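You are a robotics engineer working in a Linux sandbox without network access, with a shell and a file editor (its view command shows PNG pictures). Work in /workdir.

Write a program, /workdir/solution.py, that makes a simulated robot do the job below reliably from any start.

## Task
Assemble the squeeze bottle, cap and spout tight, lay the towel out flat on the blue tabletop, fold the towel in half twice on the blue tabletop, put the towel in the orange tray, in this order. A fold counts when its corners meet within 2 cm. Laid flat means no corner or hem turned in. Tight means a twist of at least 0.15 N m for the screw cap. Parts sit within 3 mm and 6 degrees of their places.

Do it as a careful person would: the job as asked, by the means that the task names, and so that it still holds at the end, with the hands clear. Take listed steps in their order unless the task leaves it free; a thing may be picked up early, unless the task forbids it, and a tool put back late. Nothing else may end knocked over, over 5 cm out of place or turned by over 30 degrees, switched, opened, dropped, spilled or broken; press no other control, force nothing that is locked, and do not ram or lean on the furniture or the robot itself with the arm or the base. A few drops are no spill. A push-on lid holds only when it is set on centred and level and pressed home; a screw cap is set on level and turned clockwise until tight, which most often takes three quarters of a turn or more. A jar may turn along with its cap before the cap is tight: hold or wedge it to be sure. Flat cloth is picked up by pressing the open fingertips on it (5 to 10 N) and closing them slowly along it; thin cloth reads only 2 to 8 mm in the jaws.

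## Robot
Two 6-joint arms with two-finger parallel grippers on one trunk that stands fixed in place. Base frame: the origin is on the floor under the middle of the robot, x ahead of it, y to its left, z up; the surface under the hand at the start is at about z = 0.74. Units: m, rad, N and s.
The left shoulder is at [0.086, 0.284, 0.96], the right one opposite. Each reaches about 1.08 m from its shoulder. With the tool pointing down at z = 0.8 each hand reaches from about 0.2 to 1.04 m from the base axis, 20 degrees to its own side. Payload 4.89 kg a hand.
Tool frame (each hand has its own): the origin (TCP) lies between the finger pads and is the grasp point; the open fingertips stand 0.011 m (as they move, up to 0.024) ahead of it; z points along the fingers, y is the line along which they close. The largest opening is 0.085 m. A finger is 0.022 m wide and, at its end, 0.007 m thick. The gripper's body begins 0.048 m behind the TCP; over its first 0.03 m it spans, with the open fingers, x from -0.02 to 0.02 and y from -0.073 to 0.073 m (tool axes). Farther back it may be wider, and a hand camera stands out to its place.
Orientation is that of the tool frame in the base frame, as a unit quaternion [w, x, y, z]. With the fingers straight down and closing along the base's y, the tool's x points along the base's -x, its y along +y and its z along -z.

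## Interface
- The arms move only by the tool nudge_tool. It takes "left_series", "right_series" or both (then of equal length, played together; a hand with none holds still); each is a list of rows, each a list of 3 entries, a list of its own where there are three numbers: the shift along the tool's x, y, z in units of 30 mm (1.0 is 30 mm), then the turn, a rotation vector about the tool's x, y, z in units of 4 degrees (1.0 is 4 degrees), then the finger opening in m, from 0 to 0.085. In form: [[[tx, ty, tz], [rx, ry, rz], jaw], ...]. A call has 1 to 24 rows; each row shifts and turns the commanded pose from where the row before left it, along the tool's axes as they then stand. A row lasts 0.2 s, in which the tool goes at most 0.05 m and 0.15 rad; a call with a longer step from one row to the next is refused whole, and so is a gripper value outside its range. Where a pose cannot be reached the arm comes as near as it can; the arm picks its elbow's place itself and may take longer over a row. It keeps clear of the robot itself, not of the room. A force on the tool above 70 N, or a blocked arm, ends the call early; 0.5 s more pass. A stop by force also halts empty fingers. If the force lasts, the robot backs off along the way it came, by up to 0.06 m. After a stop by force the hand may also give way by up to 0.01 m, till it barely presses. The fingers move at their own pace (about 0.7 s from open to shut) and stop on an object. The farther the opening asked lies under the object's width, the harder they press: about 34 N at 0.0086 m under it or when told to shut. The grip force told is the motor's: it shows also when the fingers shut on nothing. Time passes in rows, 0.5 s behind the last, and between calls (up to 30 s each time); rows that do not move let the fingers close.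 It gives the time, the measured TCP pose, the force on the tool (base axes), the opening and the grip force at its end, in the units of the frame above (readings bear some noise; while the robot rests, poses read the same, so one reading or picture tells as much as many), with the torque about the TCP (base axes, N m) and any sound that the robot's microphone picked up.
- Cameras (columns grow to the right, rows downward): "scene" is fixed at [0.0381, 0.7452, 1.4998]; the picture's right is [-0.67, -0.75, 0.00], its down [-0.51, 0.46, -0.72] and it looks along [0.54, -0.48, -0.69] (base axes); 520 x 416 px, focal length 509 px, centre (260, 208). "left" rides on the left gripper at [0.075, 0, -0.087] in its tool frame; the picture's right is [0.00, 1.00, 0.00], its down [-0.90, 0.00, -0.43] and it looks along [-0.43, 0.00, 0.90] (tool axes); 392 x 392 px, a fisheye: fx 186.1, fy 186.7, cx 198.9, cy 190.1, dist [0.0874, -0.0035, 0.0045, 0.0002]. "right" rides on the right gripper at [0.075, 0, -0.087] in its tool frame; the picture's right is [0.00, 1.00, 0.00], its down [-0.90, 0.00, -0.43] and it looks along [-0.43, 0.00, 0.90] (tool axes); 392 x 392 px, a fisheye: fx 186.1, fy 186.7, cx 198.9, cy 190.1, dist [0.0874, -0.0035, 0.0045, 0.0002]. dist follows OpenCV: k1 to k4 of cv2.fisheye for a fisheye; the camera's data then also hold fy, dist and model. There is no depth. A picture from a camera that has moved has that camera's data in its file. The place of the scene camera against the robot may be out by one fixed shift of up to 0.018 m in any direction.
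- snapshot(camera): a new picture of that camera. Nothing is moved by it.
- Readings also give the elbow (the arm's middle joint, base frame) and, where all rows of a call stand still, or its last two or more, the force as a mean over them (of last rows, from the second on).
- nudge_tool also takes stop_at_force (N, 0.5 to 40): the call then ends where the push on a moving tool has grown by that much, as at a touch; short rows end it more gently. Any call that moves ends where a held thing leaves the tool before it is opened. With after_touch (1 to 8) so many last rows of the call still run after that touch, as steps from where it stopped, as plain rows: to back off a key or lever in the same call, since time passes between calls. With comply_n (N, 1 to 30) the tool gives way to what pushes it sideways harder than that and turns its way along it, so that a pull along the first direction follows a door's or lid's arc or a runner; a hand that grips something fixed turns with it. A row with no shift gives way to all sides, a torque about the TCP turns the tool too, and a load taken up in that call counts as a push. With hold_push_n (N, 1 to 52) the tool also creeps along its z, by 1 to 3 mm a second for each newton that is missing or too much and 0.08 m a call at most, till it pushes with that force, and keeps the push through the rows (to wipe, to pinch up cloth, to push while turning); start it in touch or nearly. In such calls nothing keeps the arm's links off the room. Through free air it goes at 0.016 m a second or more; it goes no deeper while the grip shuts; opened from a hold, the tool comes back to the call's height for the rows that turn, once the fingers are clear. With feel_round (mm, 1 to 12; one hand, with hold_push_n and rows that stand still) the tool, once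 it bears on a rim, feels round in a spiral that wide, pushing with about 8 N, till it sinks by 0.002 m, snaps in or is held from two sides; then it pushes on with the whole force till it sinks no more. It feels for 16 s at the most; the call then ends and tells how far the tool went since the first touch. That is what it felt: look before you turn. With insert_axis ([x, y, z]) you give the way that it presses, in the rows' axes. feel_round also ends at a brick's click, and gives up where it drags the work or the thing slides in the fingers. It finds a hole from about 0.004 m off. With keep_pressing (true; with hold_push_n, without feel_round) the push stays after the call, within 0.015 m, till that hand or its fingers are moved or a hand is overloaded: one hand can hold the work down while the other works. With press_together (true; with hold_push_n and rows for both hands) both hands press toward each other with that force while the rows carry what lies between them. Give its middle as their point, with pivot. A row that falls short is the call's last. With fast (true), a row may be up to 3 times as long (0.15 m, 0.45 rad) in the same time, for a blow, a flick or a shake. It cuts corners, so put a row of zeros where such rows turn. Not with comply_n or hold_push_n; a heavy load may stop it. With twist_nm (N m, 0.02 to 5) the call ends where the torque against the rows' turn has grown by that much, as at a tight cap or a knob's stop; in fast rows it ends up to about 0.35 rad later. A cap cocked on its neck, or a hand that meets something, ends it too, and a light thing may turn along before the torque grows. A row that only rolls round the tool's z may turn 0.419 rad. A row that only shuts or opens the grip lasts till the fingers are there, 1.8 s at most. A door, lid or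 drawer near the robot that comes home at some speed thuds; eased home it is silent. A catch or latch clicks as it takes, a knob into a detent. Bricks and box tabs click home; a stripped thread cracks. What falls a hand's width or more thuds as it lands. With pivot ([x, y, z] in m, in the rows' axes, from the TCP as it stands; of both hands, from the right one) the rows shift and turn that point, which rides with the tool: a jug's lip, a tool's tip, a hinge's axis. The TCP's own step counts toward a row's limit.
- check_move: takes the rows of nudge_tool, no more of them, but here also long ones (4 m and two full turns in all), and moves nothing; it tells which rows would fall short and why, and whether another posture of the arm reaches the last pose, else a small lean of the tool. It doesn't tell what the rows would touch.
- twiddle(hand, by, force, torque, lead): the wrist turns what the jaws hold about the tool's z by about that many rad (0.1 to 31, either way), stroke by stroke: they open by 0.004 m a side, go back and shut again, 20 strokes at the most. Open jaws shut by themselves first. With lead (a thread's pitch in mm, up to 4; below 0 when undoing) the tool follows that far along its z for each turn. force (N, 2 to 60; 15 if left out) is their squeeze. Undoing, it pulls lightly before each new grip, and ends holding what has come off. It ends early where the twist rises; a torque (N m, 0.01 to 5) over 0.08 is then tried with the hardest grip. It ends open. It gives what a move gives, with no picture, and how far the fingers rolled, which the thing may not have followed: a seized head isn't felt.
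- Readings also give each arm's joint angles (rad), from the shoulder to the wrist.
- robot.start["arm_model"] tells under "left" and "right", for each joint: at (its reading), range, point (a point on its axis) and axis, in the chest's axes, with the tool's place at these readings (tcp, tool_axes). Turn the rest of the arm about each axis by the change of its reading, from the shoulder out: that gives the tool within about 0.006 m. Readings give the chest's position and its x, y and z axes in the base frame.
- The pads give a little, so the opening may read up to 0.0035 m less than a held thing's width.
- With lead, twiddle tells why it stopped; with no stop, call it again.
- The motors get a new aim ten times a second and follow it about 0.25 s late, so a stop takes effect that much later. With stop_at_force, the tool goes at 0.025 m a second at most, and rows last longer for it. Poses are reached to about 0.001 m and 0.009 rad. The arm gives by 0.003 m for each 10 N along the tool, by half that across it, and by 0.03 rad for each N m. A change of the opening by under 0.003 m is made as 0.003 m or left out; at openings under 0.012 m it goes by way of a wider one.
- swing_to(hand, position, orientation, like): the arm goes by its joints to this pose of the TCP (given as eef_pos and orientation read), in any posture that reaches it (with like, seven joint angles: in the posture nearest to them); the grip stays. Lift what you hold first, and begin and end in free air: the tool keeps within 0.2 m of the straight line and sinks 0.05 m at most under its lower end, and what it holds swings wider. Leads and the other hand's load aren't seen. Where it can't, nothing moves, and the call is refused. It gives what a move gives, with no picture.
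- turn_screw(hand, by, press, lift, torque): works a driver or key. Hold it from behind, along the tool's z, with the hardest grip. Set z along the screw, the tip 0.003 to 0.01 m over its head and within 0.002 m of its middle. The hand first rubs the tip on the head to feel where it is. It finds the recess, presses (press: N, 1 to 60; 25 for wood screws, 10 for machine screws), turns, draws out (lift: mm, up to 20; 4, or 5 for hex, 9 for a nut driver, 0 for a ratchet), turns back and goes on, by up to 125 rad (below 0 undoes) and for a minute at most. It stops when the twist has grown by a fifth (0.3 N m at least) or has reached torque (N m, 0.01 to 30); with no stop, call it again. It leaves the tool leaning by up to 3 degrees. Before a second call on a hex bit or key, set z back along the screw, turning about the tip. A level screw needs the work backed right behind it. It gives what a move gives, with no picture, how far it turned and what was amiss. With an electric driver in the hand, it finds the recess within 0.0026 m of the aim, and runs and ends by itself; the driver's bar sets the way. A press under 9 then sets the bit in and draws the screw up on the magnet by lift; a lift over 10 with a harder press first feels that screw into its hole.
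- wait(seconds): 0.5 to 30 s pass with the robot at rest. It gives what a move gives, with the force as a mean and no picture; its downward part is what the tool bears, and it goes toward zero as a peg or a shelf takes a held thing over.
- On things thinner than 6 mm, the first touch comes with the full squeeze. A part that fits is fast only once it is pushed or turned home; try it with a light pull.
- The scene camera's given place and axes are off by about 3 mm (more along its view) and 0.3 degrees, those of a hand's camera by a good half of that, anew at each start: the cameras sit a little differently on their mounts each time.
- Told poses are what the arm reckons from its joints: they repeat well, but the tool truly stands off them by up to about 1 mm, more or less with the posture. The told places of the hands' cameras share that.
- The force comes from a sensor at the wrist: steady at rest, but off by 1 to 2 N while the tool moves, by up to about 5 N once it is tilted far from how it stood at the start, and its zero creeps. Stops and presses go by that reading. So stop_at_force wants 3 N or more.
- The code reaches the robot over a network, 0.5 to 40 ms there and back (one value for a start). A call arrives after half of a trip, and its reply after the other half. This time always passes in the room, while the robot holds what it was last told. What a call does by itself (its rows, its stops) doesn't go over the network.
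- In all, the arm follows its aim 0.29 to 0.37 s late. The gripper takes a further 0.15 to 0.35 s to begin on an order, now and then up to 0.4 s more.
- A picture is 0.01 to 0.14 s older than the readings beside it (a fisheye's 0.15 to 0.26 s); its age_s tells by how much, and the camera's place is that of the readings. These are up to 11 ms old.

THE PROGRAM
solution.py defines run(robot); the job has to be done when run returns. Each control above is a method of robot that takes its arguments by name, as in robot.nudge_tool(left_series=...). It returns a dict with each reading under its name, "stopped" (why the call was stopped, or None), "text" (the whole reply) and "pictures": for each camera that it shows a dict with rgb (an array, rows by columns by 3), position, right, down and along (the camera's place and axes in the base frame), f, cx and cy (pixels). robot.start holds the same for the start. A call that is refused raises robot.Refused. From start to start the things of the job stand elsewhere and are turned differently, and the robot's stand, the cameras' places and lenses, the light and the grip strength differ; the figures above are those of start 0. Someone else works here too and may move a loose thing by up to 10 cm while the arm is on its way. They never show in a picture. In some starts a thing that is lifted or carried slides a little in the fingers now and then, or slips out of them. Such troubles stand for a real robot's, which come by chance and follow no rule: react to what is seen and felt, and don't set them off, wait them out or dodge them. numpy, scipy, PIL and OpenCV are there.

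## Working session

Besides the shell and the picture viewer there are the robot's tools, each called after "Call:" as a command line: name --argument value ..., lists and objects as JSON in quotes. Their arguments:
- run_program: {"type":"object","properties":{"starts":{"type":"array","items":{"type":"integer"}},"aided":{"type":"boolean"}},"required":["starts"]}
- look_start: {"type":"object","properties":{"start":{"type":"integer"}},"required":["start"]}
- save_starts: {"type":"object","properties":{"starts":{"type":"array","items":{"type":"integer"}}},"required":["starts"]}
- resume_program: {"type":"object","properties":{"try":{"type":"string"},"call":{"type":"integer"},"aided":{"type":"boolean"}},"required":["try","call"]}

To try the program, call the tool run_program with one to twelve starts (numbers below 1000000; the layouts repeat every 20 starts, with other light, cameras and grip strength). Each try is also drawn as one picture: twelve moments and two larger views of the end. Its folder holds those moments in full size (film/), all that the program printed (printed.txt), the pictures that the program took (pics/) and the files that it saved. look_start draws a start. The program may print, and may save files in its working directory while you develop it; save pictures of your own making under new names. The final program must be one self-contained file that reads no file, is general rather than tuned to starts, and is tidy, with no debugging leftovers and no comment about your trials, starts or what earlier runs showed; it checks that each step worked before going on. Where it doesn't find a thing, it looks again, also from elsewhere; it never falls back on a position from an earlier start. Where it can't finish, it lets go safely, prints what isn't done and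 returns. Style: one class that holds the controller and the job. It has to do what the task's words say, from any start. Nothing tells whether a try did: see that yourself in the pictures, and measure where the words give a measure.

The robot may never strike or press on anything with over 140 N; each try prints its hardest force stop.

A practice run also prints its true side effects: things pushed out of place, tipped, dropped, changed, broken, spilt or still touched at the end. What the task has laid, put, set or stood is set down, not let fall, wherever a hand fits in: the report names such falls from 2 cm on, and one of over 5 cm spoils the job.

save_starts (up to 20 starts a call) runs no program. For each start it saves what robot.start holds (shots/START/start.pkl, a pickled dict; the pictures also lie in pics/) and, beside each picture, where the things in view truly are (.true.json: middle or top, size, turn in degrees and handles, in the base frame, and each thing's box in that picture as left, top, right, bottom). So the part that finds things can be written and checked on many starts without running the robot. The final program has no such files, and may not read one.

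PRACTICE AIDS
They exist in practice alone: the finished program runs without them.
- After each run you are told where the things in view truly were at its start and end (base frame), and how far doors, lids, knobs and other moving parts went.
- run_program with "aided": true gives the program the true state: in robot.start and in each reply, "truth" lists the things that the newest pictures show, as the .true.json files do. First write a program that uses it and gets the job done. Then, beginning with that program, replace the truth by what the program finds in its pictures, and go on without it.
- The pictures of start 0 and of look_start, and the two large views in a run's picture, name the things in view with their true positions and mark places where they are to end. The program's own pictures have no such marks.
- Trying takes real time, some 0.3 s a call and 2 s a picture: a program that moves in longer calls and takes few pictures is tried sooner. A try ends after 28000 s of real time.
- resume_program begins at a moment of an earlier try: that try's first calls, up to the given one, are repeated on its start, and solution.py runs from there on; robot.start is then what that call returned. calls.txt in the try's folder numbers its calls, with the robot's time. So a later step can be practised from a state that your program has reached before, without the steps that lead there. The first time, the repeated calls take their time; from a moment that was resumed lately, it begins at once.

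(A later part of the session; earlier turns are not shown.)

View /workdir/tmp/a.png

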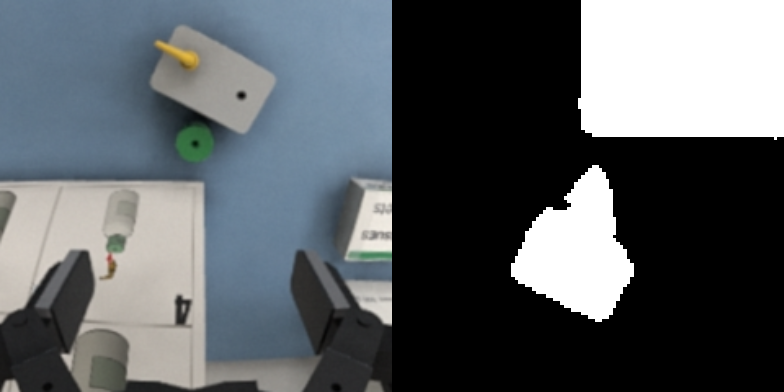

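```bash
cd /workdir && wc -l src/*.py && cat src/a_head.py
```

```text
  542 src/a_head.py
  143 src/b_motion.py
  143 src/c_survey.py
  365 src/d_bottle.py
  346 src/e_towel.py
   28 src/f_run.py
 1567 total
"""Assemble the squeeze bottle, lay the towel out, fold it twice and put it in the tray."""
from itertools import chain
from types import SimpleNamespace

import cv2
import numpy as np
from scipy.spatial.transform import Rotation

HANDS = ("left", "right")
SIDE = {"left": 1.0, "right": -1.0}
UP = np.array([0.0, 0.0, 1.0])
LEFT = np.array([0.0, 1.0])
TABLE = 0.74
OPEN = 0.085
TIPS = 0.024
TRAVEL = TABLE + 0.23
ARM_BASE = {"left": np.array([0.06, 0.42]), "right": np.array([0.06, -0.42])}
TOWEL_LONG, TOWEL_SHORT, MARGIN, STRIPE = 0.435, 0.316, 0.021, 0.021
INSET = 0.03
HOLDER = 0.05

# Heights of the bottle's parts where they stand and where they belong.
NECK, SEATED_TUBE, TIGHT_CAP = TABLE + 0.128, TABLE + 0.130, TABLE + 0.140
LOOSE_TUBE, LOOSE_CAP, COLLAR = TABLE + 0.126, TABLE + 0.025, TABLE + 0.062

# Round marks: the radii of a dark middle and of the lighter band round it.
MOUTH = (0.006, 0.009, 0.010, 0.012)
BORE = (0.0, 0.002, 0.004, 0.009)
CAP_HOLE = (0.0, 0.003, 0.005, 0.009)

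# Parts that stand: the height of the TCP and of their foot when they are gripped, their width there and the opening asked.
STANDING = {"bottle": (NECK + 0.01, TABLE, 0.0246, 0.0), "capped bottle": (TIGHT_CAP + 0.008, TABLE, 0.0328, 0.0),
            "tube": (LOOSE_TUBE + 0.019, TABLE + 0.006, 0.0236, 0.018), "cap": (LOOSE_CAP + 0.008, TABLE, 0.0328, 0.0),
            "spout": (COLLAR + 0.017, COLLAR - 0.018, 0.0127, 0.0)}

# Parts that lie on their side, about the point where they are gripped and with x toward their upper end: their colour and the least
# fit that counts, their outline as bars (from, to, half width), the height and slope of their axis and the way to their foot;
# then the grip: its width and the opening asked, the tool's lean, and how far the point lies ahead of the TCP.
LYING = {
    "bottle": SimpleNamespace(colour="white", least=0.68, bars=[((-0.079, 0), (0.025, 0), 0.032), ((0, 0), (0.038, 0), 0.023), ((0, 0), (0.057, 0), 0.015)],
                              rest=0.028, slope=0.0, foot=0.075, size=0.055, squeeze=0.048, lean=-0.35, ahead=0.003),
    "tube": SimpleNamespace(colour="white", least=0.55, bars=[((-0.125, 0), (-0.01, 0), 0.003), ((-0.019, 0), (-0.005, 0), 0.01)],
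                            rest=0.0124, slope=0.075, foot=0.125, size=0.0236, squeeze=0.018, lean=0.0, ahead=0.0136),
    "cap": SimpleNamespace(colour="cap", least=0.55, bars=[((-0.0125, 0), (0.0125, 0), 0.0165)],
                           rest=0.0145, slope=0.0, foot=0.0145, size=0.0328, squeeze=0.0, lean=-0.6, ahead=0.018),
    "spout": SimpleNamespace(colour="yellow", least=0.45, bars=[((-0.022, 0), (0.016, 0), 0.0033), ((-0.012, 0), (0.002, 0), 0.0065), ((0.015, 0), (0.027, 0.02), 0.0025)],
                             rest=0.0065, slope=0.0, foot=0.022, size=0.0127, squeeze=0.0, lean=0.0, ahead=0.019)}

# Where the hand needs room on the table, about the TCP and with the camera at -x.
HAND = np.array([[0, 0.035], [0, -0.035], [0, 0.06], [0, -0.06], [-0.05, 0], [-0.075, 0.015], [-0.075, -0.015], [-0.095, 0]])

# A step that may be tried again, and a thing that can't be found.
Failed, Lost = RuntimeError, LookupError


def unit(v):
    v = np.asarray(v, float)
    return v / np.linalg.norm(v)


def norm(v):
    return float(np.linalg.norm(v))


def at(xy, z):
    return np.array([xy[0], xy[1], z], float)


def across(v):
    """The plane vector turned a quarter to the left."""
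    return np.array([-v[1], v[0]], float)


def heading(v):
    return float(np.arctan2(v[1], v[0]))


def toward(angle):
    return np.array([np.cos(angle), np.sin(angle)])


def wrap(angle):
    return (angle + np.pi) % (2 * np.pi) - np.pi


def turned(axis, angle):
    return Rotation.from_rotvec(unit(axis) * angle).as_matrix()


def down(yaw=0.0):
    """Tool axes with the fingers down and the camera looking along yaw."""
    return turned(UP, yaw) @ np.diag([-1.0, 1.0, -1.0])


def leaned(axes, way, angle):
    """The axes with the fingertips swung by angle toward a direction of the plane."""
    return turned([way[1], -way[0], 0.0], angle) @ axes


def within_reach(hand, position):
    """The position, drawn in toward the arm's base as far as a hand that points down needs it."""
    offset = position[:2] - ARM_BASE[hand]
    limit = np.sqrt(0.835 - (position[2] - 0.71) ** 2)
    return at(ARM_BASE[hand] + offset * min(1.0, limit / norm(offset)), position[2])


def wrist_yaw(place, yaw):
    """The nearest yaw that the left wrist can take over a place."""
    arm = heading(place[:2] - ARM_BASE["left"]) + 0.27
    return float(np.clip(yaw, max(arm - 2.7, -2.7), min(arm + 2.7, 2.7)))


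def project(pic, points):
    """Pixels (column, row) of base-frame points in a hand camera's picture."""
    d = np.asarray(points, float) - pic["position"]
    x, y, z = d @ pic["right"], d @ pic["down"], d @ pic["along"]
    r = np.hypot(x, y) + 1e-12
    t = np.arctan2(r, z)
    s = t * (1 + np.polyval([*pic["dist"][::-1], 0.0], t * t)) / r
    return np.stack([pic["cx"] - 0.5 + pic["f"] * x * s, pic["cy"] - 0.5 + pic["fy"] * y * s], -1)


def unhidden(pic, uv):
    """Which pixels show the room, not the open gripper or the lens's rim."""
    u, v = (uv[..., 0] - pic["cx"]) / pic["f"], (uv[..., 1] - pic["cy"]) / pic["fy"]
    rows, columns = pic["rgb"].shape[:2]
    inside = (uv[..., 0] > 1) & (uv[..., 0] < columns - 2) & (uv[..., 1] > 1) & (uv[..., 1] < rows - 2)
    return inside & (np.hypot(u, v) < 1.15) & ((v < 0.12) | (pic["open"] & (np.abs(u) < 0.3) & (v < 0.56)))


def colours(rgb):
    """Log red over blue, log green over blue and log brightness."""
    log = np.log(rgb.astype(np.float32) + 6)
    return np.stack([log[..., 0] - log[..., 2], log[..., 1] - log[..., 2], log.mean(-1)], -1)


def table_colour(pic):
    """The colour of the tabletop, which is the bluest large thing in any view."""
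    c = colours(cv2.GaussianBlur(pic["rgb"], (0, 0), 1.5))[::2, ::2].reshape(-1, 3)
    c = c[c[:, 2] > 4.3]
    return np.median(c[c[:, 0] < np.percentile(c[:, 0], 8) + 0.12], axis=0)


def burnt(rgb):
    return rgb[..., :2].min(-1) > 246


def tints(pic, rgb):
    """The colours of an image drawn from a picture, relative to the tabletop's; what is burnt out counts as white."""
    warm, green, light = np.moveaxis(colours(rgb) - table_colour(pic), -1, 0)
    return np.where(burnt(rgb), warm.clip(0.3), warm), green, light


def plan_view(pic, centre, half, cell, z=TABLE):
    """The picture laid on a level plane, with its colours relative to the tabletop's."""
    steps = half - (np.arange(round(2 * half / cell)) + 0.5) * cell
    xy = np.stack(np.meshgrid(centre[0] + steps, centre[1] + steps, indexing="ij"), -1)
    uv = project(pic, np.dstack([xy, np.full(xy.shape[:2], z)])).astype(np.float32)
    rgb = cv2.remap(cv2.GaussianBlur(pic["rgb"], (0, 0), 0.6), uv[..., 0], uv[..., 1], cv2.INTER_LINEAR)
    warm, green, light = tints(pic, rgb)
    seen = unhidden(pic, uv)
    return SimpleNamespace(
        xy=xy, cell=cell, eye=pic["position"], rgb=rgb, seen=seen, warm=warm, green=green, light=light,
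        blue=seen & (warm < 0.2) & (green < 0.3) & (light > -0.9),
        white=seen & (np.abs(warm - 0.36) < 0.14) & (light > -0.5),
        red=seen & (warm - green > 0.6) & (green < 0.48),
        orange=seen & (warm > 0.9) & (green > 0.52),
        yellow=seen & (warm > 0.65) & (green > 0.62 * warm),
        cap=seen & (green - warm > 0.3))


def whole_view(pic, z=TABLE):
    return plan_view(pic, (0.7, 0.0), 0.85, 0.0025, z)


def cells(view, points):
    """The index of points of the plane in the images of a plan view."""
    index = np.round((view.xy[0, 0] - points) / view.cell).astype(int).clip(0, len(view.xy) - 1)
    return index[..., 0], index[..., 1]


def sample(view, image, points):
    return image[cells(view, points)]


def clearance(view, things):
    """The distance of each place from the nearest thing."""
    return cv2.distanceTransform((~things).astype(np.uint8), cv2.DIST_L2, 5) * view.cell


def band_kernel(cell, inner, outer, sector=None):
    """A filter that averages over a ring, or over one eighth of it."""
    steps = np.arange(-round(outer / cell), round(outer / cell) + 1) * cell
    x, y = np.meshgrid(steps, steps, indexing="ij")
    kernel = (np.hypot(x, y) >= inner) & (np.hypot(x, y) <= outer)
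    if sector is not None and inner > 0:
        kernel &= np.abs(wrap(np.arctan2(y, x) - sector * np.pi / 4)) <= np.pi / 8
    return (kernel / kernel.sum()).astype(np.float32)


def band_mean(view, image, inner, outer, sector=None):
    return cv2.filter2D(image.astype(np.float32), -1, band_kernel(view.cell, inner, outer, sector))


def peaks(view, score, least, apart=0.03):
    """The places where a score is highest, best first."""
    score, found = score.copy(), []
    while score.max() > least and len(found) < 3:
        found.append(view.xy.reshape(-1, 2)[score.argmax()])
        score[np.linalg.norm(view.xy - found[-1], axis=-1) < apart] = least
    return found


def find_mark(pic, guess, z, radii, reach):
    """The middle of a round mark at height z within reach of a guess, or None."""
    view = plan_view(pic, guess, reach + 0.015, 0.0004, z)
    inner, outer = (np.array([band_mean(view, view.light, *band, k) for k in range(8)]) for band in (radii[:2], radii[2:]))
    contrast = np.sort(outer - inner, axis=0) * (1 + band_mean(view, burnt(view.rgb), *radii[2:]))
    if radii is CAP_HOLE:
        coloured = band_mean(view, view.cap, 0.004, 0.014) > 0.6
    else:
        coloured = band_mean(view, view.seen & (np.abs(view.warm - 0.36) < 0.14), 0.0, 0.0105) > 0.9
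    even = (contrast[:3].mean(0) - 2 * outer.std(0)) * (coloured & (np.linalg.norm(view.xy - guess, axis=-1) < reach))
    if even.max() < 0.19:
        return None
    near = np.linalg.norm(view.xy - view.xy.reshape(-1, 2)[even.argmax()], axis=-1) < 0.003
    score = contrast.mean(0)[near]
    return np.average(view.xy[near], axis=0, weights=(score - 0.7 * score.max()).clip(0))


def find_raised(pics, guess, z, radii):
    """The middle of a round mark near a guess, if two views bear out that it is at height z."""
    first, second = (find_mark(pic, guess, z, radii, 0.03) for pic in pics)
    return None if first is None or second is None or norm(second - first) > 0.0028 else first


def find_spout(pic, guess, reach):
    """The middle of the spout's collar in the holder and the heading of its nozzle, seen from straight above, or None."""
    view = plan_view(pic, guess, reach + 0.03, 0.0004, COLLAR)
    stout = band_mean(view, view.yellow, 0.0, 0.0065) * (band_mean(view, view.cap, 0.0, 0.02) < 0.02)
    stout[np.linalg.norm(view.xy - guess, axis=-1) > reach] = 0
    if stout.max() < 0.7:
        return None
    spout = blob(view.yellow, stout == stout.max())
    stem = view.xy[spout & (stout > 0.9 * stout.max())].mean(0)
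    nozzle = view.xy[spout & (np.linalg.norm(view.xy - stem, axis=-1) > 0.009)]
    if len(nozzle) < 30 or fit_box(view.xy[spout])[2] > 0.046 or sample(view, band_mean(view, view.blue, 0.008, 0.016), stem) > 0.3:
        return None
    along = unit(nozzle.mean(0) - stem)
    back = np.percentile((view.xy[spout] - stem) @ along, 0.7)
    return stem + (back + 0.006) * along, heading(along)


def on_bottle(pic, place):
    """Whether the bottle's round shoulder shows round a place."""
    view = plan_view(pic, place, 0.04, 0.001, TABLE + 0.095)
    shoulder, beside = (np.abs(np.linalg.norm(view.xy - place, axis=-1) - radius) < 0.002 for radius in (0.024, 0.033))
    return (view.white | view.yellow | view.cap)[shoulder].mean() > 0.93 and view.white[beside].mean() < 0.45


def find_top(pic, guess):
    """The middle of the standing bottle near a guess and how many parts are on it, or None."""
    view = plan_view(pic, guess, 0.05, 0.0005, TIGHT_CAP)
    capped = band_mean(view, view.cap | view.yellow, 0.0, 0.016)
    if capped.max() > 0.85 and band_mean(view, view.yellow, 0.0, 0.016)[capped > 0.85].min() > 0.12:
        tops = [(view.xy[capped > capped.max() - 0.03].mean(0), 3)]
    else:
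        marks = ((2, TIGHT_CAP, CAP_HOLE), (0, NECK, MOUTH), (1, SEATED_TUBE, BORE))
        tops = ((find_mark(pic, guess, z, radii, 0.03), parts) for parts, z, radii in marks)
    return next((top for top in tops if top[0] is not None and on_bottle(pic, top[0])), None)


def outline_points(part, step):
    """Points that fill a lying part's outline, and points of a band round it."""
    steps = np.arange(-0.14, 0.07, step) + step / 3
    points = np.stack(np.meshgrid(steps, step * np.arange(-round(0.04 / step), round(0.04 / step) + 1)), -1).reshape(-1, 2)
    beyond = []
    for start, end, half in part.bars:
        offset, along = points - np.add(start, end) / 2, np.subtract(end, start)
        beyond.append(np.maximum(np.abs(offset @ unit(along)) - norm(along) / 2, np.abs(offset @ across(unit(along))) - half))
    beyond = np.min(beyond, axis=0)
    return points[beyond < 0], points[(beyond > step / 2) & (beyond < step * 1.5 + 0.001)]


def fit_outline(view, shown, part, places, angles, step):
    """For each place, how well the part's outline fits what is shown there at best, and its axes in that fit."""
    body, band = (points[::1 + len(points) * len(places) // 150000] for points in outline_points(part, step))
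    frames = np.array([[toward(a), side * across(toward(a))] for a in angles for side in (1, -1)])
    scores = np.array([sample(view, shown, places[:, None] + body @ f).mean(1)
                       * (1 - sample(view, shown, places[:, None] + band @ f).mean(1)) for f in frames])
    return scores.max(0), frames[scores.argmax(0)]


def likely_places(pics, part, allowed):
    """The places where the pictures of the whole table may show a lying part, best first."""
    views = [whole_view(pic, TABLE + part.rest * 0.8) for pic in pics]
    view, shown = views[0], np.sum([getattr(v, part.colour) for v in views], axis=0) / (np.sum([v.seen for v in views], axis=0) + 0.2)
    near = allowed & (band_mean(view, shown, 0.0, 0.01) > 0.1) & (band_mean(view, shown, part.size, part.size + 0.01) < 0.6)
    near[::2] = near[:, ::2] = False
    score = np.zeros(near.shape)
    if near.any():
        score[near] = fit_outline(view, shown, part, view.xy[near], np.radians(np.arange(0, 360, 4)), 0.003)[0]
    return peaks(view, score, 0.2)


def fit_lying(pic, part, guess, base):
    """The best fit near a guess of a part that lies at that height over the table."""
    view = plan_view(pic, guess, 0.18, 0.001, TABLE + base + part.rest * 0.8)
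    shown = cv2.GaussianBlur(getattr(view, part.colour).astype(np.float32), (0, 0), 1.0)
    place, angle = guess, 0.0
    for reach, grain, sweep, turn in ((0.03, 0.003, 180, 4), (0.003, 0.0005, 5, 1)):
        steps = np.arange(-reach, reach + 1e-6, grain)
        places = place + np.stack(np.meshgrid(steps, steps), -1).reshape(-1, 2)
        scores, frames = fit_outline(view, shown, part, places, angle + np.radians(np.arange(-sweep, sweep, turn)), max(grain, 0.001))
        place, frame = places[scores.argmax()], frames[scores.argmax()]
        angle = heading(frame[0])
    return SimpleNamespace(place=place, up=frame[0], base=base, frame=frame, view=view, score=scores.max())


def find_lying(pics, part, guess):
    """A part that two views show near a guess, on the table or on something low, with the points it covers and the room round it; or None."""
    found = fit_lying(pics[0], part, guess, 0.0)
    shift, way = fit_lying(pics[1], part, found.place, 0.0).place - found.place, pics[0]["position"] - pics[1]["position"]
    base = shift @ unit(way[:2]) * (found.view.eye[2] - TABLE) / norm(way[:2] + shift)
    if base > 0.02 > part.rest:
        found = fit_lying(pics[0], part, found.place, base)
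    if found.score < part.least or base > HOLDER + 0.02:
        return None
    view, own = found.view, np.zeros(found.view.seen.shape, bool)
    own[cells(view, found.place + outline_points(part, 0.001)[0] @ found.frame)] = True
    found.points = view.xy[getattr(view, part.colour) & grown(own, 9)]
    found.room = clearance(view, opened(view.seen & (view.warm > 0.2) & ~grown(own, 11), 3))
    return found


def crowding(found, middle, yaw, width):
    """How badly a grip on a lying part is hemmed in by other things."""
    frame = np.array([toward(yaw), across(toward(yaw))])
    fingers = np.array([(x, side * (width / 2 + y)) for x in (-0.009, 0, 0.009) for side in (-1, 1) for y in (0.005, 0.01, 0.014)])
    return (15 * (0.004 - sample(found.view, found.room, middle + fingers @ frame)).clip(0).sum()
            + (0.03 - sample(found.view, found.room, middle + HAND @ frame)).clip(0).sum())


def awkward(found, width):
    """Whether a lying part is turned or hemmed in so that it can't be gripped with the camera toward its upper end."""
    yaw = heading(-found.up)
    return wrist_yaw(found.place, yaw) != yaw or (not found.base and crowding(found, found.place, yaw, width) > 0.02)


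def clearest_grip(found):
    """The middle, yaw and width of a grip on a lying part that keeps the hand clear of other things; not the same each time."""
    centre, options = found.points.mean(0), []
    for spot in found.points[::1 + len(found.points) // 60]:
        for yaw in np.linspace(wrist_yaw(spot, -np.pi), wrist_yaw(spot, np.pi), 21):
            side = across(toward(yaw))
            between = (found.points[np.abs((found.points - spot) @ toward(yaw)) < 0.012] - spot) @ side
            middle, width = spot + side * (between.max() + between.min()) / 2, np.ptp(between)
            cost = crowding(found, middle, yaw, width) + 2 * width + 10 * (width > 0.068) + 1.5 * norm(middle - centre) + 0.005 * abs(yaw)
            options.append((cost + np.random.uniform(0, 0.03), middle, yaw, width))
    return min(options, key=lambda option: option[0])[1:]


def bottle_likeness(pic, places):
    """How well the picture fits a bottle that stands at each of the places, and where it can tell."""
    rows, columns = pic["rgb"].shape[:2]
    warm = tints(pic, cv2.GaussianBlur(pic["rgb"], (0, 0), 0.6))[0]
    white, blue = np.abs(warm - 0.36) < 0.14, warm < 0.2
    ray = places - pic["position"][:2]
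    side = ray[..., ::-1] * [-1, 1] / (np.linalg.norm(ray, axis=-1, keepdims=True) + 1e-9)

    def share(mask, spots):
        uv = np.array([project(pic, np.dstack([places + offset * side, np.full(places.shape[:2], TABLE + z)]))
                       for offset, z in spots])
        hit = mask[uv[..., 1].round().astype(int).clip(0, rows - 1), uv[..., 0].round().astype(int).clip(0, columns - 1)]
        return hit.mean(0), unhidden(pic, uv).all(0)

    inside, seen = share(white, [(s * 0.022, z) for s in (-1, 0, 1) for z in (0.003, 0.03, 0.09)] + [(0, 0.11), (0, 0.127)])
    beside, _ = share(blue, [(s * 0.037, z) for s in (-1, 1) for z in (0.003, 0.03, 0.06, 0.09)])
    return inside ** 3 * (0.3 + 0.7 * beside), seen


def disc(size):
    size = max(1, round(size)) | 1
    return cv2.getStructuringElement(cv2.MORPH_ELLIPSE, (size, size))


def opened(mask, size):
    return cv2.morphologyEx(mask.astype(np.uint8), cv2.MORPH_OPEN, disc(size)) > 0


def hull(mask):
    if not mask.any():
        return mask
    return cv2.fillConvexPoly(np.zeros(mask.shape, np.uint8), cv2.convexHull(cv2.findNonZero(mask.astype(np.uint8))), 1) > 0


def grown(mask, size):
    return cv2.dilate(mask.astype(np.uint8), disc(size)) > 0


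def filled(mask):
    outlines, _ = cv2.findContours(mask.astype(np.uint8), cv2.RETR_EXTERNAL, cv2.CHAIN_APPROX_NONE)
    return cv2.drawContours(np.zeros(mask.shape, np.uint8), outlines, -1, 1, -1) > 0


def blob(mask, weight):
    """The connected part of mask that holds the most of weight; empty if none holds any."""
    count, labels = cv2.connectedComponents(mask.astype(np.uint8))
    score = np.bincount(labels[mask & weight], minlength=count)
    return (labels == score.argmax()) & mask


def outline(view, mask):
    """The points round a connected mask, in order."""
    lines, _ = cv2.findContours(mask.astype(np.uint8), cv2.RETR_EXTERNAL, cv2.CHAIN_APPROX_NONE)
    line = max(lines, key=len)[:, 0]
    return view.xy[line[:, 1], line[:, 0]]


def farthest(points, direction, depth=0.001):
    """The middle of the points that lie farthest along a direction."""
    reach = points @ unit(direction)
    best = points[reach.argmax()]
    return points[(reach >= reach.max() - depth) & (np.linalg.norm(points - best, axis=1) < 0.02)].mean(0)


def fit_line(points):
    middle = points.mean(0)
    return middle, np.linalg.svd(points - middle, full_matrices=False)[2][0]


def fit_box(points):
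    """Middle, long axis, length and width of the smallest rectangle round the points."""
    (x, y), (a, b), angle = cv2.minAreaRect((points * 1000).astype(np.float32))
    axis = toward(np.radians(angle))
    return np.array([x, y]) / 1000, axis if a >= b else across(axis), max(a, b) / 1000, min(a, b) / 1000


def inside(box, points, margin=0.0):
    offset = points - box.middle
    return (np.abs(offset @ box.axis) < box.length / 2 + margin) & (np.abs(offset @ across(box.axis)) < box.width / 2 + margin)


def behind(view, box):
    """Where a box that stands on the table covers a plan view."""
    shares = np.linspace(0, box.height / (view.eye[2] - TABLE), 3)
    return np.any([inside(box, view.xy + (view.eye[:2] - view.xy) * s, 0.004) for s in shares], axis=0)


def measure_towel(view, mask):
    """The box round the towel's outline, the outline's corners (far or near, left or right) and how well they fill the box."""
    rim = outline(view, mask)
    middle, axis, _, _ = fit_box(rim)
    axis = max(axis, across(axis), key=lambda a: abs(a[1]))
    left = axis * np.sign(axis[1])
    far = -across(left)
    depth, breadth = np.ptp(rim @ far), np.ptp(rim @ left)
    corners = {(i, j): farthest(rim, i * far + j * left) for i in (-1, 1) for j in (-1, 1)}
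    blunt = max(norm(middle + (i * depth * far + j * breadth * left) / 2 - c) for (i, j), c in corners.items())
    area = mask.sum() * view.cell ** 2
    return SimpleNamespace(view=view, mask=mask, stripes=opened(view.red & mask, 9), rim=rim, middle=middle, left=left, far=far,
                           corners=corners, depth=depth, breadth=breadth, blunt=blunt, fill=area / (depth * breadth),
                           spread=area / (TOWEL_LONG * TOWEL_SHORT))


def stripe_depths(towel, start, end, skip):
    """How far the stripe's outer and inner border lie inside the outline, along a side that has the towel to its left."""
    along = unit(end - start)
    steps, offsets = np.arange(skip, norm(end - start) - skip, 0.004), np.arange(-0.05, 0.09, 0.001)
    points = start + steps[:, None, None] * along + offsets[None, :, None] * across(along)
    cloth, stripe = (np.where(sample(towel.view, image, points), offsets, np.nan) for image in (towel.mask, towel.stripes))
    hem = np.fmin.reduce(cloth, axis=1)
    return np.fmin.reduce(stripe, axis=1) - hem, np.fmax.reduce(stripe, axis=1) - hem


def hem_lies_out(towel, end, skip=0.006):
    """Whether the near (-1) or far (1) hem shows its whole white margin outside the stripe, all along but for that much at either end."""
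    side = towel.corners[end, -end], towel.corners[end, end]
    return norm(side[1] - side[0]) > TOWEL_LONG - 2 * skip and bool((stripe_depths(towel, *side, skip)[0] >= MARGIN - 0.005).all())


def hems_meet(towel, start, end):
    """Whether the layers' hems lie on each other along a side: no lower one shows much beyond the top one."""
    outer, inner = stripe_depths(towel, start, end, 0.012)
    return bool(((outer >= MARGIN - 0.005) & (inner <= MARGIN + STRIPE + 0.013)).all())


def ridged(towel):
    """Whether a ridge or a turned-back layer casts a shadow on the towel's plain part."""
    light = towel.view.light[~grown(~towel.mask, 21) & ~grown(towel.stripes, 31)]
    return light.min() < np.median(light) - 0.2


def stripe_pieces(towel, edge):
    """The long pieces of stripe, longest first: a spot inside either end, their side, near (-1) or far (1), and whether they run steeply."""
    count, labels = cv2.connectedComponents(towel.stripes.astype(np.uint8))
    pieces = []
    for label in range(1, count):
        points = towel.view.xy[labels == label]
        middle, along = fit_line(points)
        steep = abs(along[1]) < 0.65
        points = points[np.abs(points[:, 0] - edge - 0.19) < (0.17 if steep else 1.0)]
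        reach = (points - middle) @ along * np.copysign(1, along[1])
        if len(reach) and np.ptp(reach) > (0.19 if steep else 0.22):
            right, left = (points[np.abs((s * reach).max() - INSET - s * reach) < 0.012].mean(0) for s in (-1, 1))
            end = 1 if (towel.view.xy[towel.mask].mean(0) - right) @ across(left - right) > 0 else -1
            if min(right[0], left[0]) > edge + 0.03:
                pieces.append(SimpleNamespace(length=np.ptp(reach), right=right, left=left, end=end, steep=steep))
    return sorted(pieces, key=lambda p: -p.length)


def trailing_path(start, end, length):
    """A path for cloth that hangs by that length: its lower end is set down and dragged, and the rest follows."""
    way, spare = np.sign(end - start), abs(end - start) - length
    path = [(start, length + 0.03), (start + 0.01 * way, length + 0.01), (start + 0.06 * way, length - 0.02),
            (start + (0.06 + spare) * way, length - 0.04), (end - 0.015 * way, 0.024), (end, 0.009)]
    return [(depth, 0, height, 0) for depth, height in path]


def draping_path(end, length):
    """A path for folded cloth that hangs by that length: it is lowered beyond the table's edge and drawn onto the top.

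    The fingers end pitched back, since a sharp bend at their tips would leave the lower half short.
    """
    path = [(-0.07, length + 0.04, 0), (-0.07, 0.10, 0.15), (-0.02, 0.05, 0.45), (0.04, 0.035, 0.5), (end - 0.09, 0.03, 0.55), (end, 0.016, 0.62)]
    return [(depth, 0, height, pitch) for depth, height, pitch in path]


def hem_path(end, overhang):
    """A path that lays the towel down by one hem. The other trails, drawn over the table's edge or dragged on the top."""
    length = TOWEL_SHORT - 0.052
    if end < 0:
        return trailing_path(*((0.31, -0.012) if overhang else (0.35, 0.05)), length)
    return [(depth, 0, height, 0) for depth, height in ((-0.06, 0.32), (-0.06, 0.17), (0.03, 0.16), (0.2, 0.09), (0.295, 0.024), (0.31, 0.009))]


def sideways_path(end, side, slack):
    """A path that lays the towel down so that the side that dangles trails as well."""
    path = [(0.0, 1, 0.35), (0.02, 1, 0.29), (0.08, 1, 0.24), (0.19, 1, 0.17), (0.23, 0.7, 0.12), (0.29, 0.07, 0.03), (0.30, 0, 0.009)]
    return [(0.01 + way if end > 0 else 0.35 - way, side * (min(0.14, 2 * slack + 0.02) * trail - slack), height, 0) for way, trail, height in path]
```

```bash
cd /workdir && cat src/b_motion.py src/c_survey.py
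```

```text
class Job:
    """The controller of both arms and the steps of the job."""

    def __init__(self, robot):
        self.robot = robot
        self.now, self.heard = robot.start, []
        self.jaw = {h: OPEN if self.width(h) > 0.08 else 0.0 for h in HANDS}
        self.mount = {h: np.zeros(3) for h in HANDS}
        self.map = self.edge = self.pictures = None
        self.places, self.leads, self.surveys = {}, {}, 0
        self.held = self.origin = self.foot = self.lean = self.upright = None
        self.spot = self.parts = self.nozzle = None
        self.steadied = self.tight = self.snapped = self.ironed = False
        self.held_end = 1
        self.misses = self.passes = self.short_passes = self.slack = 0
        self.doubled = self.last_loose = None
        self.done = [False] * 4

    # ---- readings and motion ----

    def call(self, name, **arguments):
        try:
            reply = getattr(self.robot, name)(**arguments)
        except self.robot.Refused as error:
            raise Failed(str(error)) from error
        if "left_eef_pos" in reply:
            self.now = reply
        self.heard += [line for line in reply["text"].splitlines() if line.startswith("heard")]
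        return reply

    def pos(self, hand):
        return np.array(self.now[hand + "_eef_pos"], float)

    def axes(self, hand):
        return Rotation.from_quat(np.roll(self.now[hand + "_orientation"], -1)).as_matrix()

    def width(self, hand):
        return self.now[hand + "_grip_width"]

    def force(self, hand):
        return np.array(self.now[hand + "_force"], float)

    def picture(self, hand):
        pic = dict(self.call("snapshot", camera=hand)["pictures"][hand], open=self.width(hand) > 0.08)
        pic["position"] = pic["position"] + self.axes(hand) @ self.mount[hand]
        return pic

    def rows(self, hand, poses):
        """The rows that lead from the hand's present pose through (position, axes, jaw) poses."""
        p, r = self.pos(hand), self.axes(hand)
        rows = []
        for q, s, jaw in poses:
            turn = Rotation.from_matrix(r.T @ s).as_rotvec() / np.radians(4)
            rows.append([(r.T @ (q - p) / 0.03).tolist(), turn.tolist(), float(jaw)])
            p, r = q, s
        return rows

    def sampled(self, stations, step, turn):
        """Stations ({hand: (position, axes, jaw)}, any of them None to keep it) cut into rows' worth of poses."""
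        last = {h: (self.pos(h), self.axes(h), self.jaw[h]) for h in HANDS if any(h in s for s in stations)}
        poses = []
        for station in stations:
            goal = {h: tuple(old if new is None else np.asarray(new, float)
                             for old, new in zip(last[h], (*station.get(h, ()), None, None, None))) for h in last}
            spin = {h: [Rotation.from_matrix(pose[h][1] @ down().T).as_rotvec() for pose in (last, goal)] for h in last}
            length = max(max(norm(goal[h][0] - last[h][0]) / step, norm(spin[h][1] - spin[h][0]) / turn) for h in last)
            count = max(1, int(np.ceil(length - 1e-6)))
            for t in np.arange(1, count + 1) / count:
                poses.append({h: ((1 - t) * last[h][0] + t * goal[h][0],
                                  Rotation.from_rotvec((1 - t) * spin[h][0] + t * spin[h][1]).as_matrix() @ down(),
                                  goal[h][2]) for h in last})
            last = goal
        return poses

    def play(self, series, **options):
        """Run {hand: rows}. True if a touch or twist that was asked for ended it; any other stop is an error."""
        stopped = self.call("nudge_tool", **{h + "_series": rows for h, rows in series.items()}, **options)["stopped"]
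        self.jaw.update({h: rows[-1][2] for h, rows in series.items()})
        if stopped and "asked" not in stopped:
            raise Failed(stopped)
        return bool(stopped)

    def miss(self, station):
        return max(max(norm(self.pos(h) - p), 0.05 * Rotation.from_matrix(self.axes(h).T @ r).magnitude())
                   for h, (p, r, _) in station.items())

    def move(self, *stations, step=0.04, turn=0.115, rest=0, within=0.005, **options):
        """Go through the stations in straight lines. True if a touch that was asked for ended it."""
        poses = self.sampled(stations, step, turn)
        poses += poses[-1:] * rest
        for first in range(0, len(poses), 24):
            part = poses[first:first + 24]
            if self.play({h: self.rows(h, [p[h] for p in part]) for h in part[0]}, **options):
                return True
            if self.miss(part[-1]) > within:
                self.call("wait", seconds=0.5)
            if self.miss(part[-1]) > 0.03:
                raise Failed("a pose is out of reach")
        if self.miss(poses[-1]) > within:
            mend = self.sampled(poses[-1:] * 2, step, turn)[:24]
            if self.play({h: self.rows(h, [p[h] for p in mend]) for h in mend[0]}, **options):
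                return True
            if self.miss(poses[-1]) > 0.012:
                raise Failed("a pose is out of reach")
        return False

    def go(self, hand, position=None, axes=None, jaw=None, **options):
        return self.move({hand: (position, axes, jaw)}, **options)

    def shift(self, hand, by, **options):
        return self.go(hand, self.pos(hand) + by, **options)

    def stand(self, hand, jaws, **options):
        """Rows that only set the fingers."""
        return self.play({hand: [[[0, 0, 0], [0, 0, 0], float(w)] for w in jaws]}, **options)

    def lower(self, hand, z, force=4, step=0.003):
        """Go straight down to z at most. True if the hand met something."""
        return self.go(hand, at(self.pos(hand), z), step=step, stop_at_force=force)

    def can_reach(self, *stations):
        """Whether the arms get through the stations in straight lines."""
        series = {h + "_series": self.rows(h, [(*s[h][:2], self.jaw[h]) for s in stations]) for h in stations[0]}
        return "fall short" not in self.call("check_move", **series)["text"]

    def rise(self, height, hands=HANDS):
        low = {h: (within_reach(h, at(self.pos(h), height)),) for h in hands if self.pos(h)[2] < height - 0.005}
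        if low:
            self.move(low, step=0.03)

    def hanging(self):
        """How much higher the left hand must keep for what hangs from it."""
        return 0.06 if self.held == "tube" else 0.0

    def travel(self, hand, position, axes, jaw=None, height=TRAVEL, **options):
        """Go up, across and down to a pose."""
        level = max(height + self.hanging(), position[2])
        self.move({hand: (within_reach(hand, at(self.pos(hand), max(level, self.pos(hand)[2]))),)},
                  {hand: (within_reach(hand, at(position, level)), axes, jaw)}, {hand: (position,)}, rest=1, **options)

    def parked(self, hand):
        return np.array([0.40, SIDE[hand] * 0.52, TABLE + 0.30]), down(), OPEN

    # ---- the table as a whole ----

    def survey(self):
        """Look over the table from high up, each time from other places: its top, its front edge, the tray and where the parts may be."""
        hands = ["left"] if self.steadied else HANDS
        back, out = ((0.0, 0.0), (0.07, 0.12), (0.035, 0.06))[self.surveys % 3]
        self.surveys += 1
        self.rise(TABLE + 0.30, hands)
        self.pictures = []
        for x, y in ((0.52, 0.44), (0.76, 0.54), (0.72, 0.22)):
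            self.move({h: (np.array([x - back, SIDE[h] * (y + out), TABLE + 0.35]), down(), None if self.held and h == "left" else OPEN)
                       for h in hands}, rest=1)
            self.pictures += [self.picture(h) for h in hands]
        if "right" in hands:
            self.go("right", *self.parked("right"))
            self.places["tray"] = self.find_tray(self.pictures) or self.places.get("tray")
        self.read_table(self.pictures)

    def read_table(self, pics):
        views = [whole_view(pic) for pic in pics]
        view = views[0]
        bare = opened(np.any([v.blue for v in views], axis=0), 3)
        bare = blob(bare, bare)
        x, y = view.xy[..., 0], view.xy[..., 1]
        edge = float(np.median(np.where(bare, x, 9.0).min(0)[bare.any(0)]))
        top = (x > edge + 0.008) & (y > y[bare].min() + 0.015) & (y < y[bare].max() - 0.015)
        view.things = opened(top & ~bare, 3)
        red = np.sum([v.red & ~grown(v.orange, 7) for v in views], axis=0) > 1
        view.towel = blob(opened(view.things & (x < edge + 0.43) & ~np.any([v.cap | v.orange for v in views], axis=0), 9), opened(red, 3))
        self.map, self.edge = view, edge
        small = top & (band_mean(view, opened(view.things, 0.11 / view.cell), 0.0, 0.03) < 0.75)
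        near = np.linalg.norm(view.xy - ARM_BASE["left"], axis=-1) < 0.92
        view.open = top & near & (band_mean(view, bare, 0.035, 0.05) > 0.25)
        small &= near
        around = small * band_mean(view, bare, 0.025, 0.055)
        uncapped = self.agreed(pics, COLLAR, "cap", 0.02) < 0.01
        self.leads = {"tube": [], "cap": peaks(view, self.agreed(pics, LOOSE_CAP, "cap", 0.014) * around.clip(0) ** 0.5, 0.15),
                      "spout": peaks(view, self.agreed(pics, COLLAR, "yellow", 0.007) * around * uncapped, 0.03)}
        coarse = SimpleNamespace(xy=view.xy[::2, ::2])
        likeness, seen = np.array([bottle_likeness(pic, coarse.xy) for pic in pics]).swapaxes(0, 1)
        covered = small & (band_mean(view, view.things, 0.0, 0.02) > 0.8)
        alone = covered * band_mean(view, bare, 0.04, 0.06).clip(0) ** 0.5
        self.leads["bottle"] = peaks(coarse, (likeness * seen).sum(0) / (seen.sum(0) + 0.5) * alone[::2, ::2], 0.25)

    def agreed(self, pics, z, colour, radius):
        """The share of a colour round each place at height z, as the pictures that show the place agree on it."""
        views = [whole_view(pic, z) for pic in pics]
        shares = np.array([band_mean(v, getattr(v, colour), 0.0, radius) for v in views])
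        return (shares.clip(0) ** 0.5).sum(0) ** 2 / (np.sum([v.seen for v in views], axis=0) + 0.5) ** 2

    def find_tray(self, pics):
        """The middle of the tray and the direction of its long side, or None."""
        views = [whole_view(pic, TABLE + 0.035) for pic in pics]
        votes = np.sum([v.orange for v in views], axis=0)
        against = np.sum([v.blue for v in views], axis=0)
        mask = opened((votes > 0) & (against == 0), 5)
        mask = blob(mask, mask)
        middle, axis, length, width = fit_box(views[0].xy[mask]) if mask.any() else (None, None, 0, 0)
        if width < 0.18:
            return None
        return SimpleNamespace(middle=middle, axis=axis * np.sign(axis[0]), length=length, width=width, height=0.035)

    def locate_tray(self):
        """Look at the tray where it was last seen, as it may have been moved; else look over the table."""
        for _ in range(5):
            old = self.places.get("tray")
            self.places["tray"] = new = old and self.find_tray([self.look_down(old.middle)])
            if new is None:
                self.survey()
            elif norm(new.middle - old.middle) < 0.02:
                return
        raise Lost("the tray is not in sight")

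    def lane(self):
        """The y of the strip beside the tray where the towel is worked on."""
        tray = self.places["tray"]
        rim = tray.middle[1] + (abs(tray.axis[0]) * tray.width + abs(tray.axis[1]) * tray.length) / 2
        return rim + TOWEL_LONG / 2 + 0.022

    def room(self, *ignored):
        """The distance of each place from the nearest thing, leaving out what lies in the (middle, radius) discs."""
        things = self.map.things.copy()
        for middle, radius in ignored:
            things[np.linalg.norm(self.map.xy - middle, axis=-1) < radius] = False
        return clearance(self.map, things)

    def mark(self, middle, radius, taken):
        self.map.things[np.linalg.norm(self.map.xy - middle, axis=-1) < radius] = taken

    def roomy_axes(self, spot, radius):
        """Downward axes that keep the fingers and the camera clear of whatever stands round a spot."""
        room = self.room((spot, radius))

        def cost(yaw):
            clear = sample(self.map, room, spot + HAND @ turned(UP, yaw)[:2, :2].T)
            return ((0.04 - clear).clip(0) ** 2).sum() + 2e-5 * abs(yaw)

        return down(min((wrist_yaw(spot, yaw) for yaw in np.radians(np.arange(-135, 136, 15))), key=cost))

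    def side_axes(self, position, lean):
        """Axes for the left hand that lean that far with the camera on top, from a side where the wrist has room."""
        room = self.room((position[:2], 0.06))

        def cost(angle):
            behind = position[:2] - np.outer(np.arange(0.06, 0.34, 0.03), toward(angle))
            return (0.07 - sample(self.map, room, behind)).clip(0).sum() + 0.1 * abs(angle + 2.3)

        for angle in sorted(np.radians(np.arange(-195, -74, 15)), key=cost):
            axes = leaned(down(angle + np.pi), toward(angle), lean)
            if self.can_reach(*[{"left": (position + height * UP, axes)} for height in (0.15, 0.0)]):
                return axes
        raise Failed("the hand can't come from the side")

    def free_spot(self):
        """A place with room all round, in easy reach of the left hand."""
        spots = np.array([self.in_lane(depth) + y * LEFT for depth in np.arange(0.1, 0.33, 0.02) for y in np.arange(-0.1, 0.61, 0.02)])
        strain = np.abs(np.linalg.norm(spots - ARM_BASE["left"], axis=1) - 0.55)
        return spots[(sample(self.map, self.room(), spots).clip(0, 0.15) - strain.clip(0.18) - 0.05 * strain).argmax()]

    def work_spot(self, bottle):
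        """A place for the bottle well beside the towel's lane, with room for both hands; where it stands, if that will do."""
        room = self.room((bottle, 0.05))
        spots = [self.in_lane(depth) + y * LEFT for depth in np.arange(0.06, 0.27, 0.01) for y in np.arange(0.40, 0.51, 0.01)]

        def cost(spot):
            depth, aside = spot - self.in_lane(0.0)
            behind = spot - np.outer([0.08, 0.12, 0.16], unit(spot - ARM_BASE["right"]))
            return (30 * max(0.0, 0.11 - sample(self.map, room, spot)) + 3 * (0.04 - sample(self.map, room, behind)).clip(0).sum()
                    + 30 * max(0.0, norm(spot - ARM_BASE["right"]) - 1.03) + 30 * max(0.0, 0.39 - aside) + 0.5 * aside
                    + 1.5 * abs(depth - 0.16) + 0.2 * (spot is not bottle))

        return min([bottle, *spots], key=cost)

    def low_way(self, start, end):
        """A point to go by so that the bottle, carried low, passes clear of other things; or None."""
        room = self.room((start, 0.05))
        for aside in sorted(np.arange(-0.16, 0.17, 0.02), key=abs):
            via = (start + end) / 2 + aside * across(unit(end - start))
            way = np.vstack([np.linspace(start, via, 30), np.linspace(via, end, 30)])
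            if via[0] > self.edge + 0.06 and sample(self.map, room, way).min() > 0.042:
                return via
        return None
```

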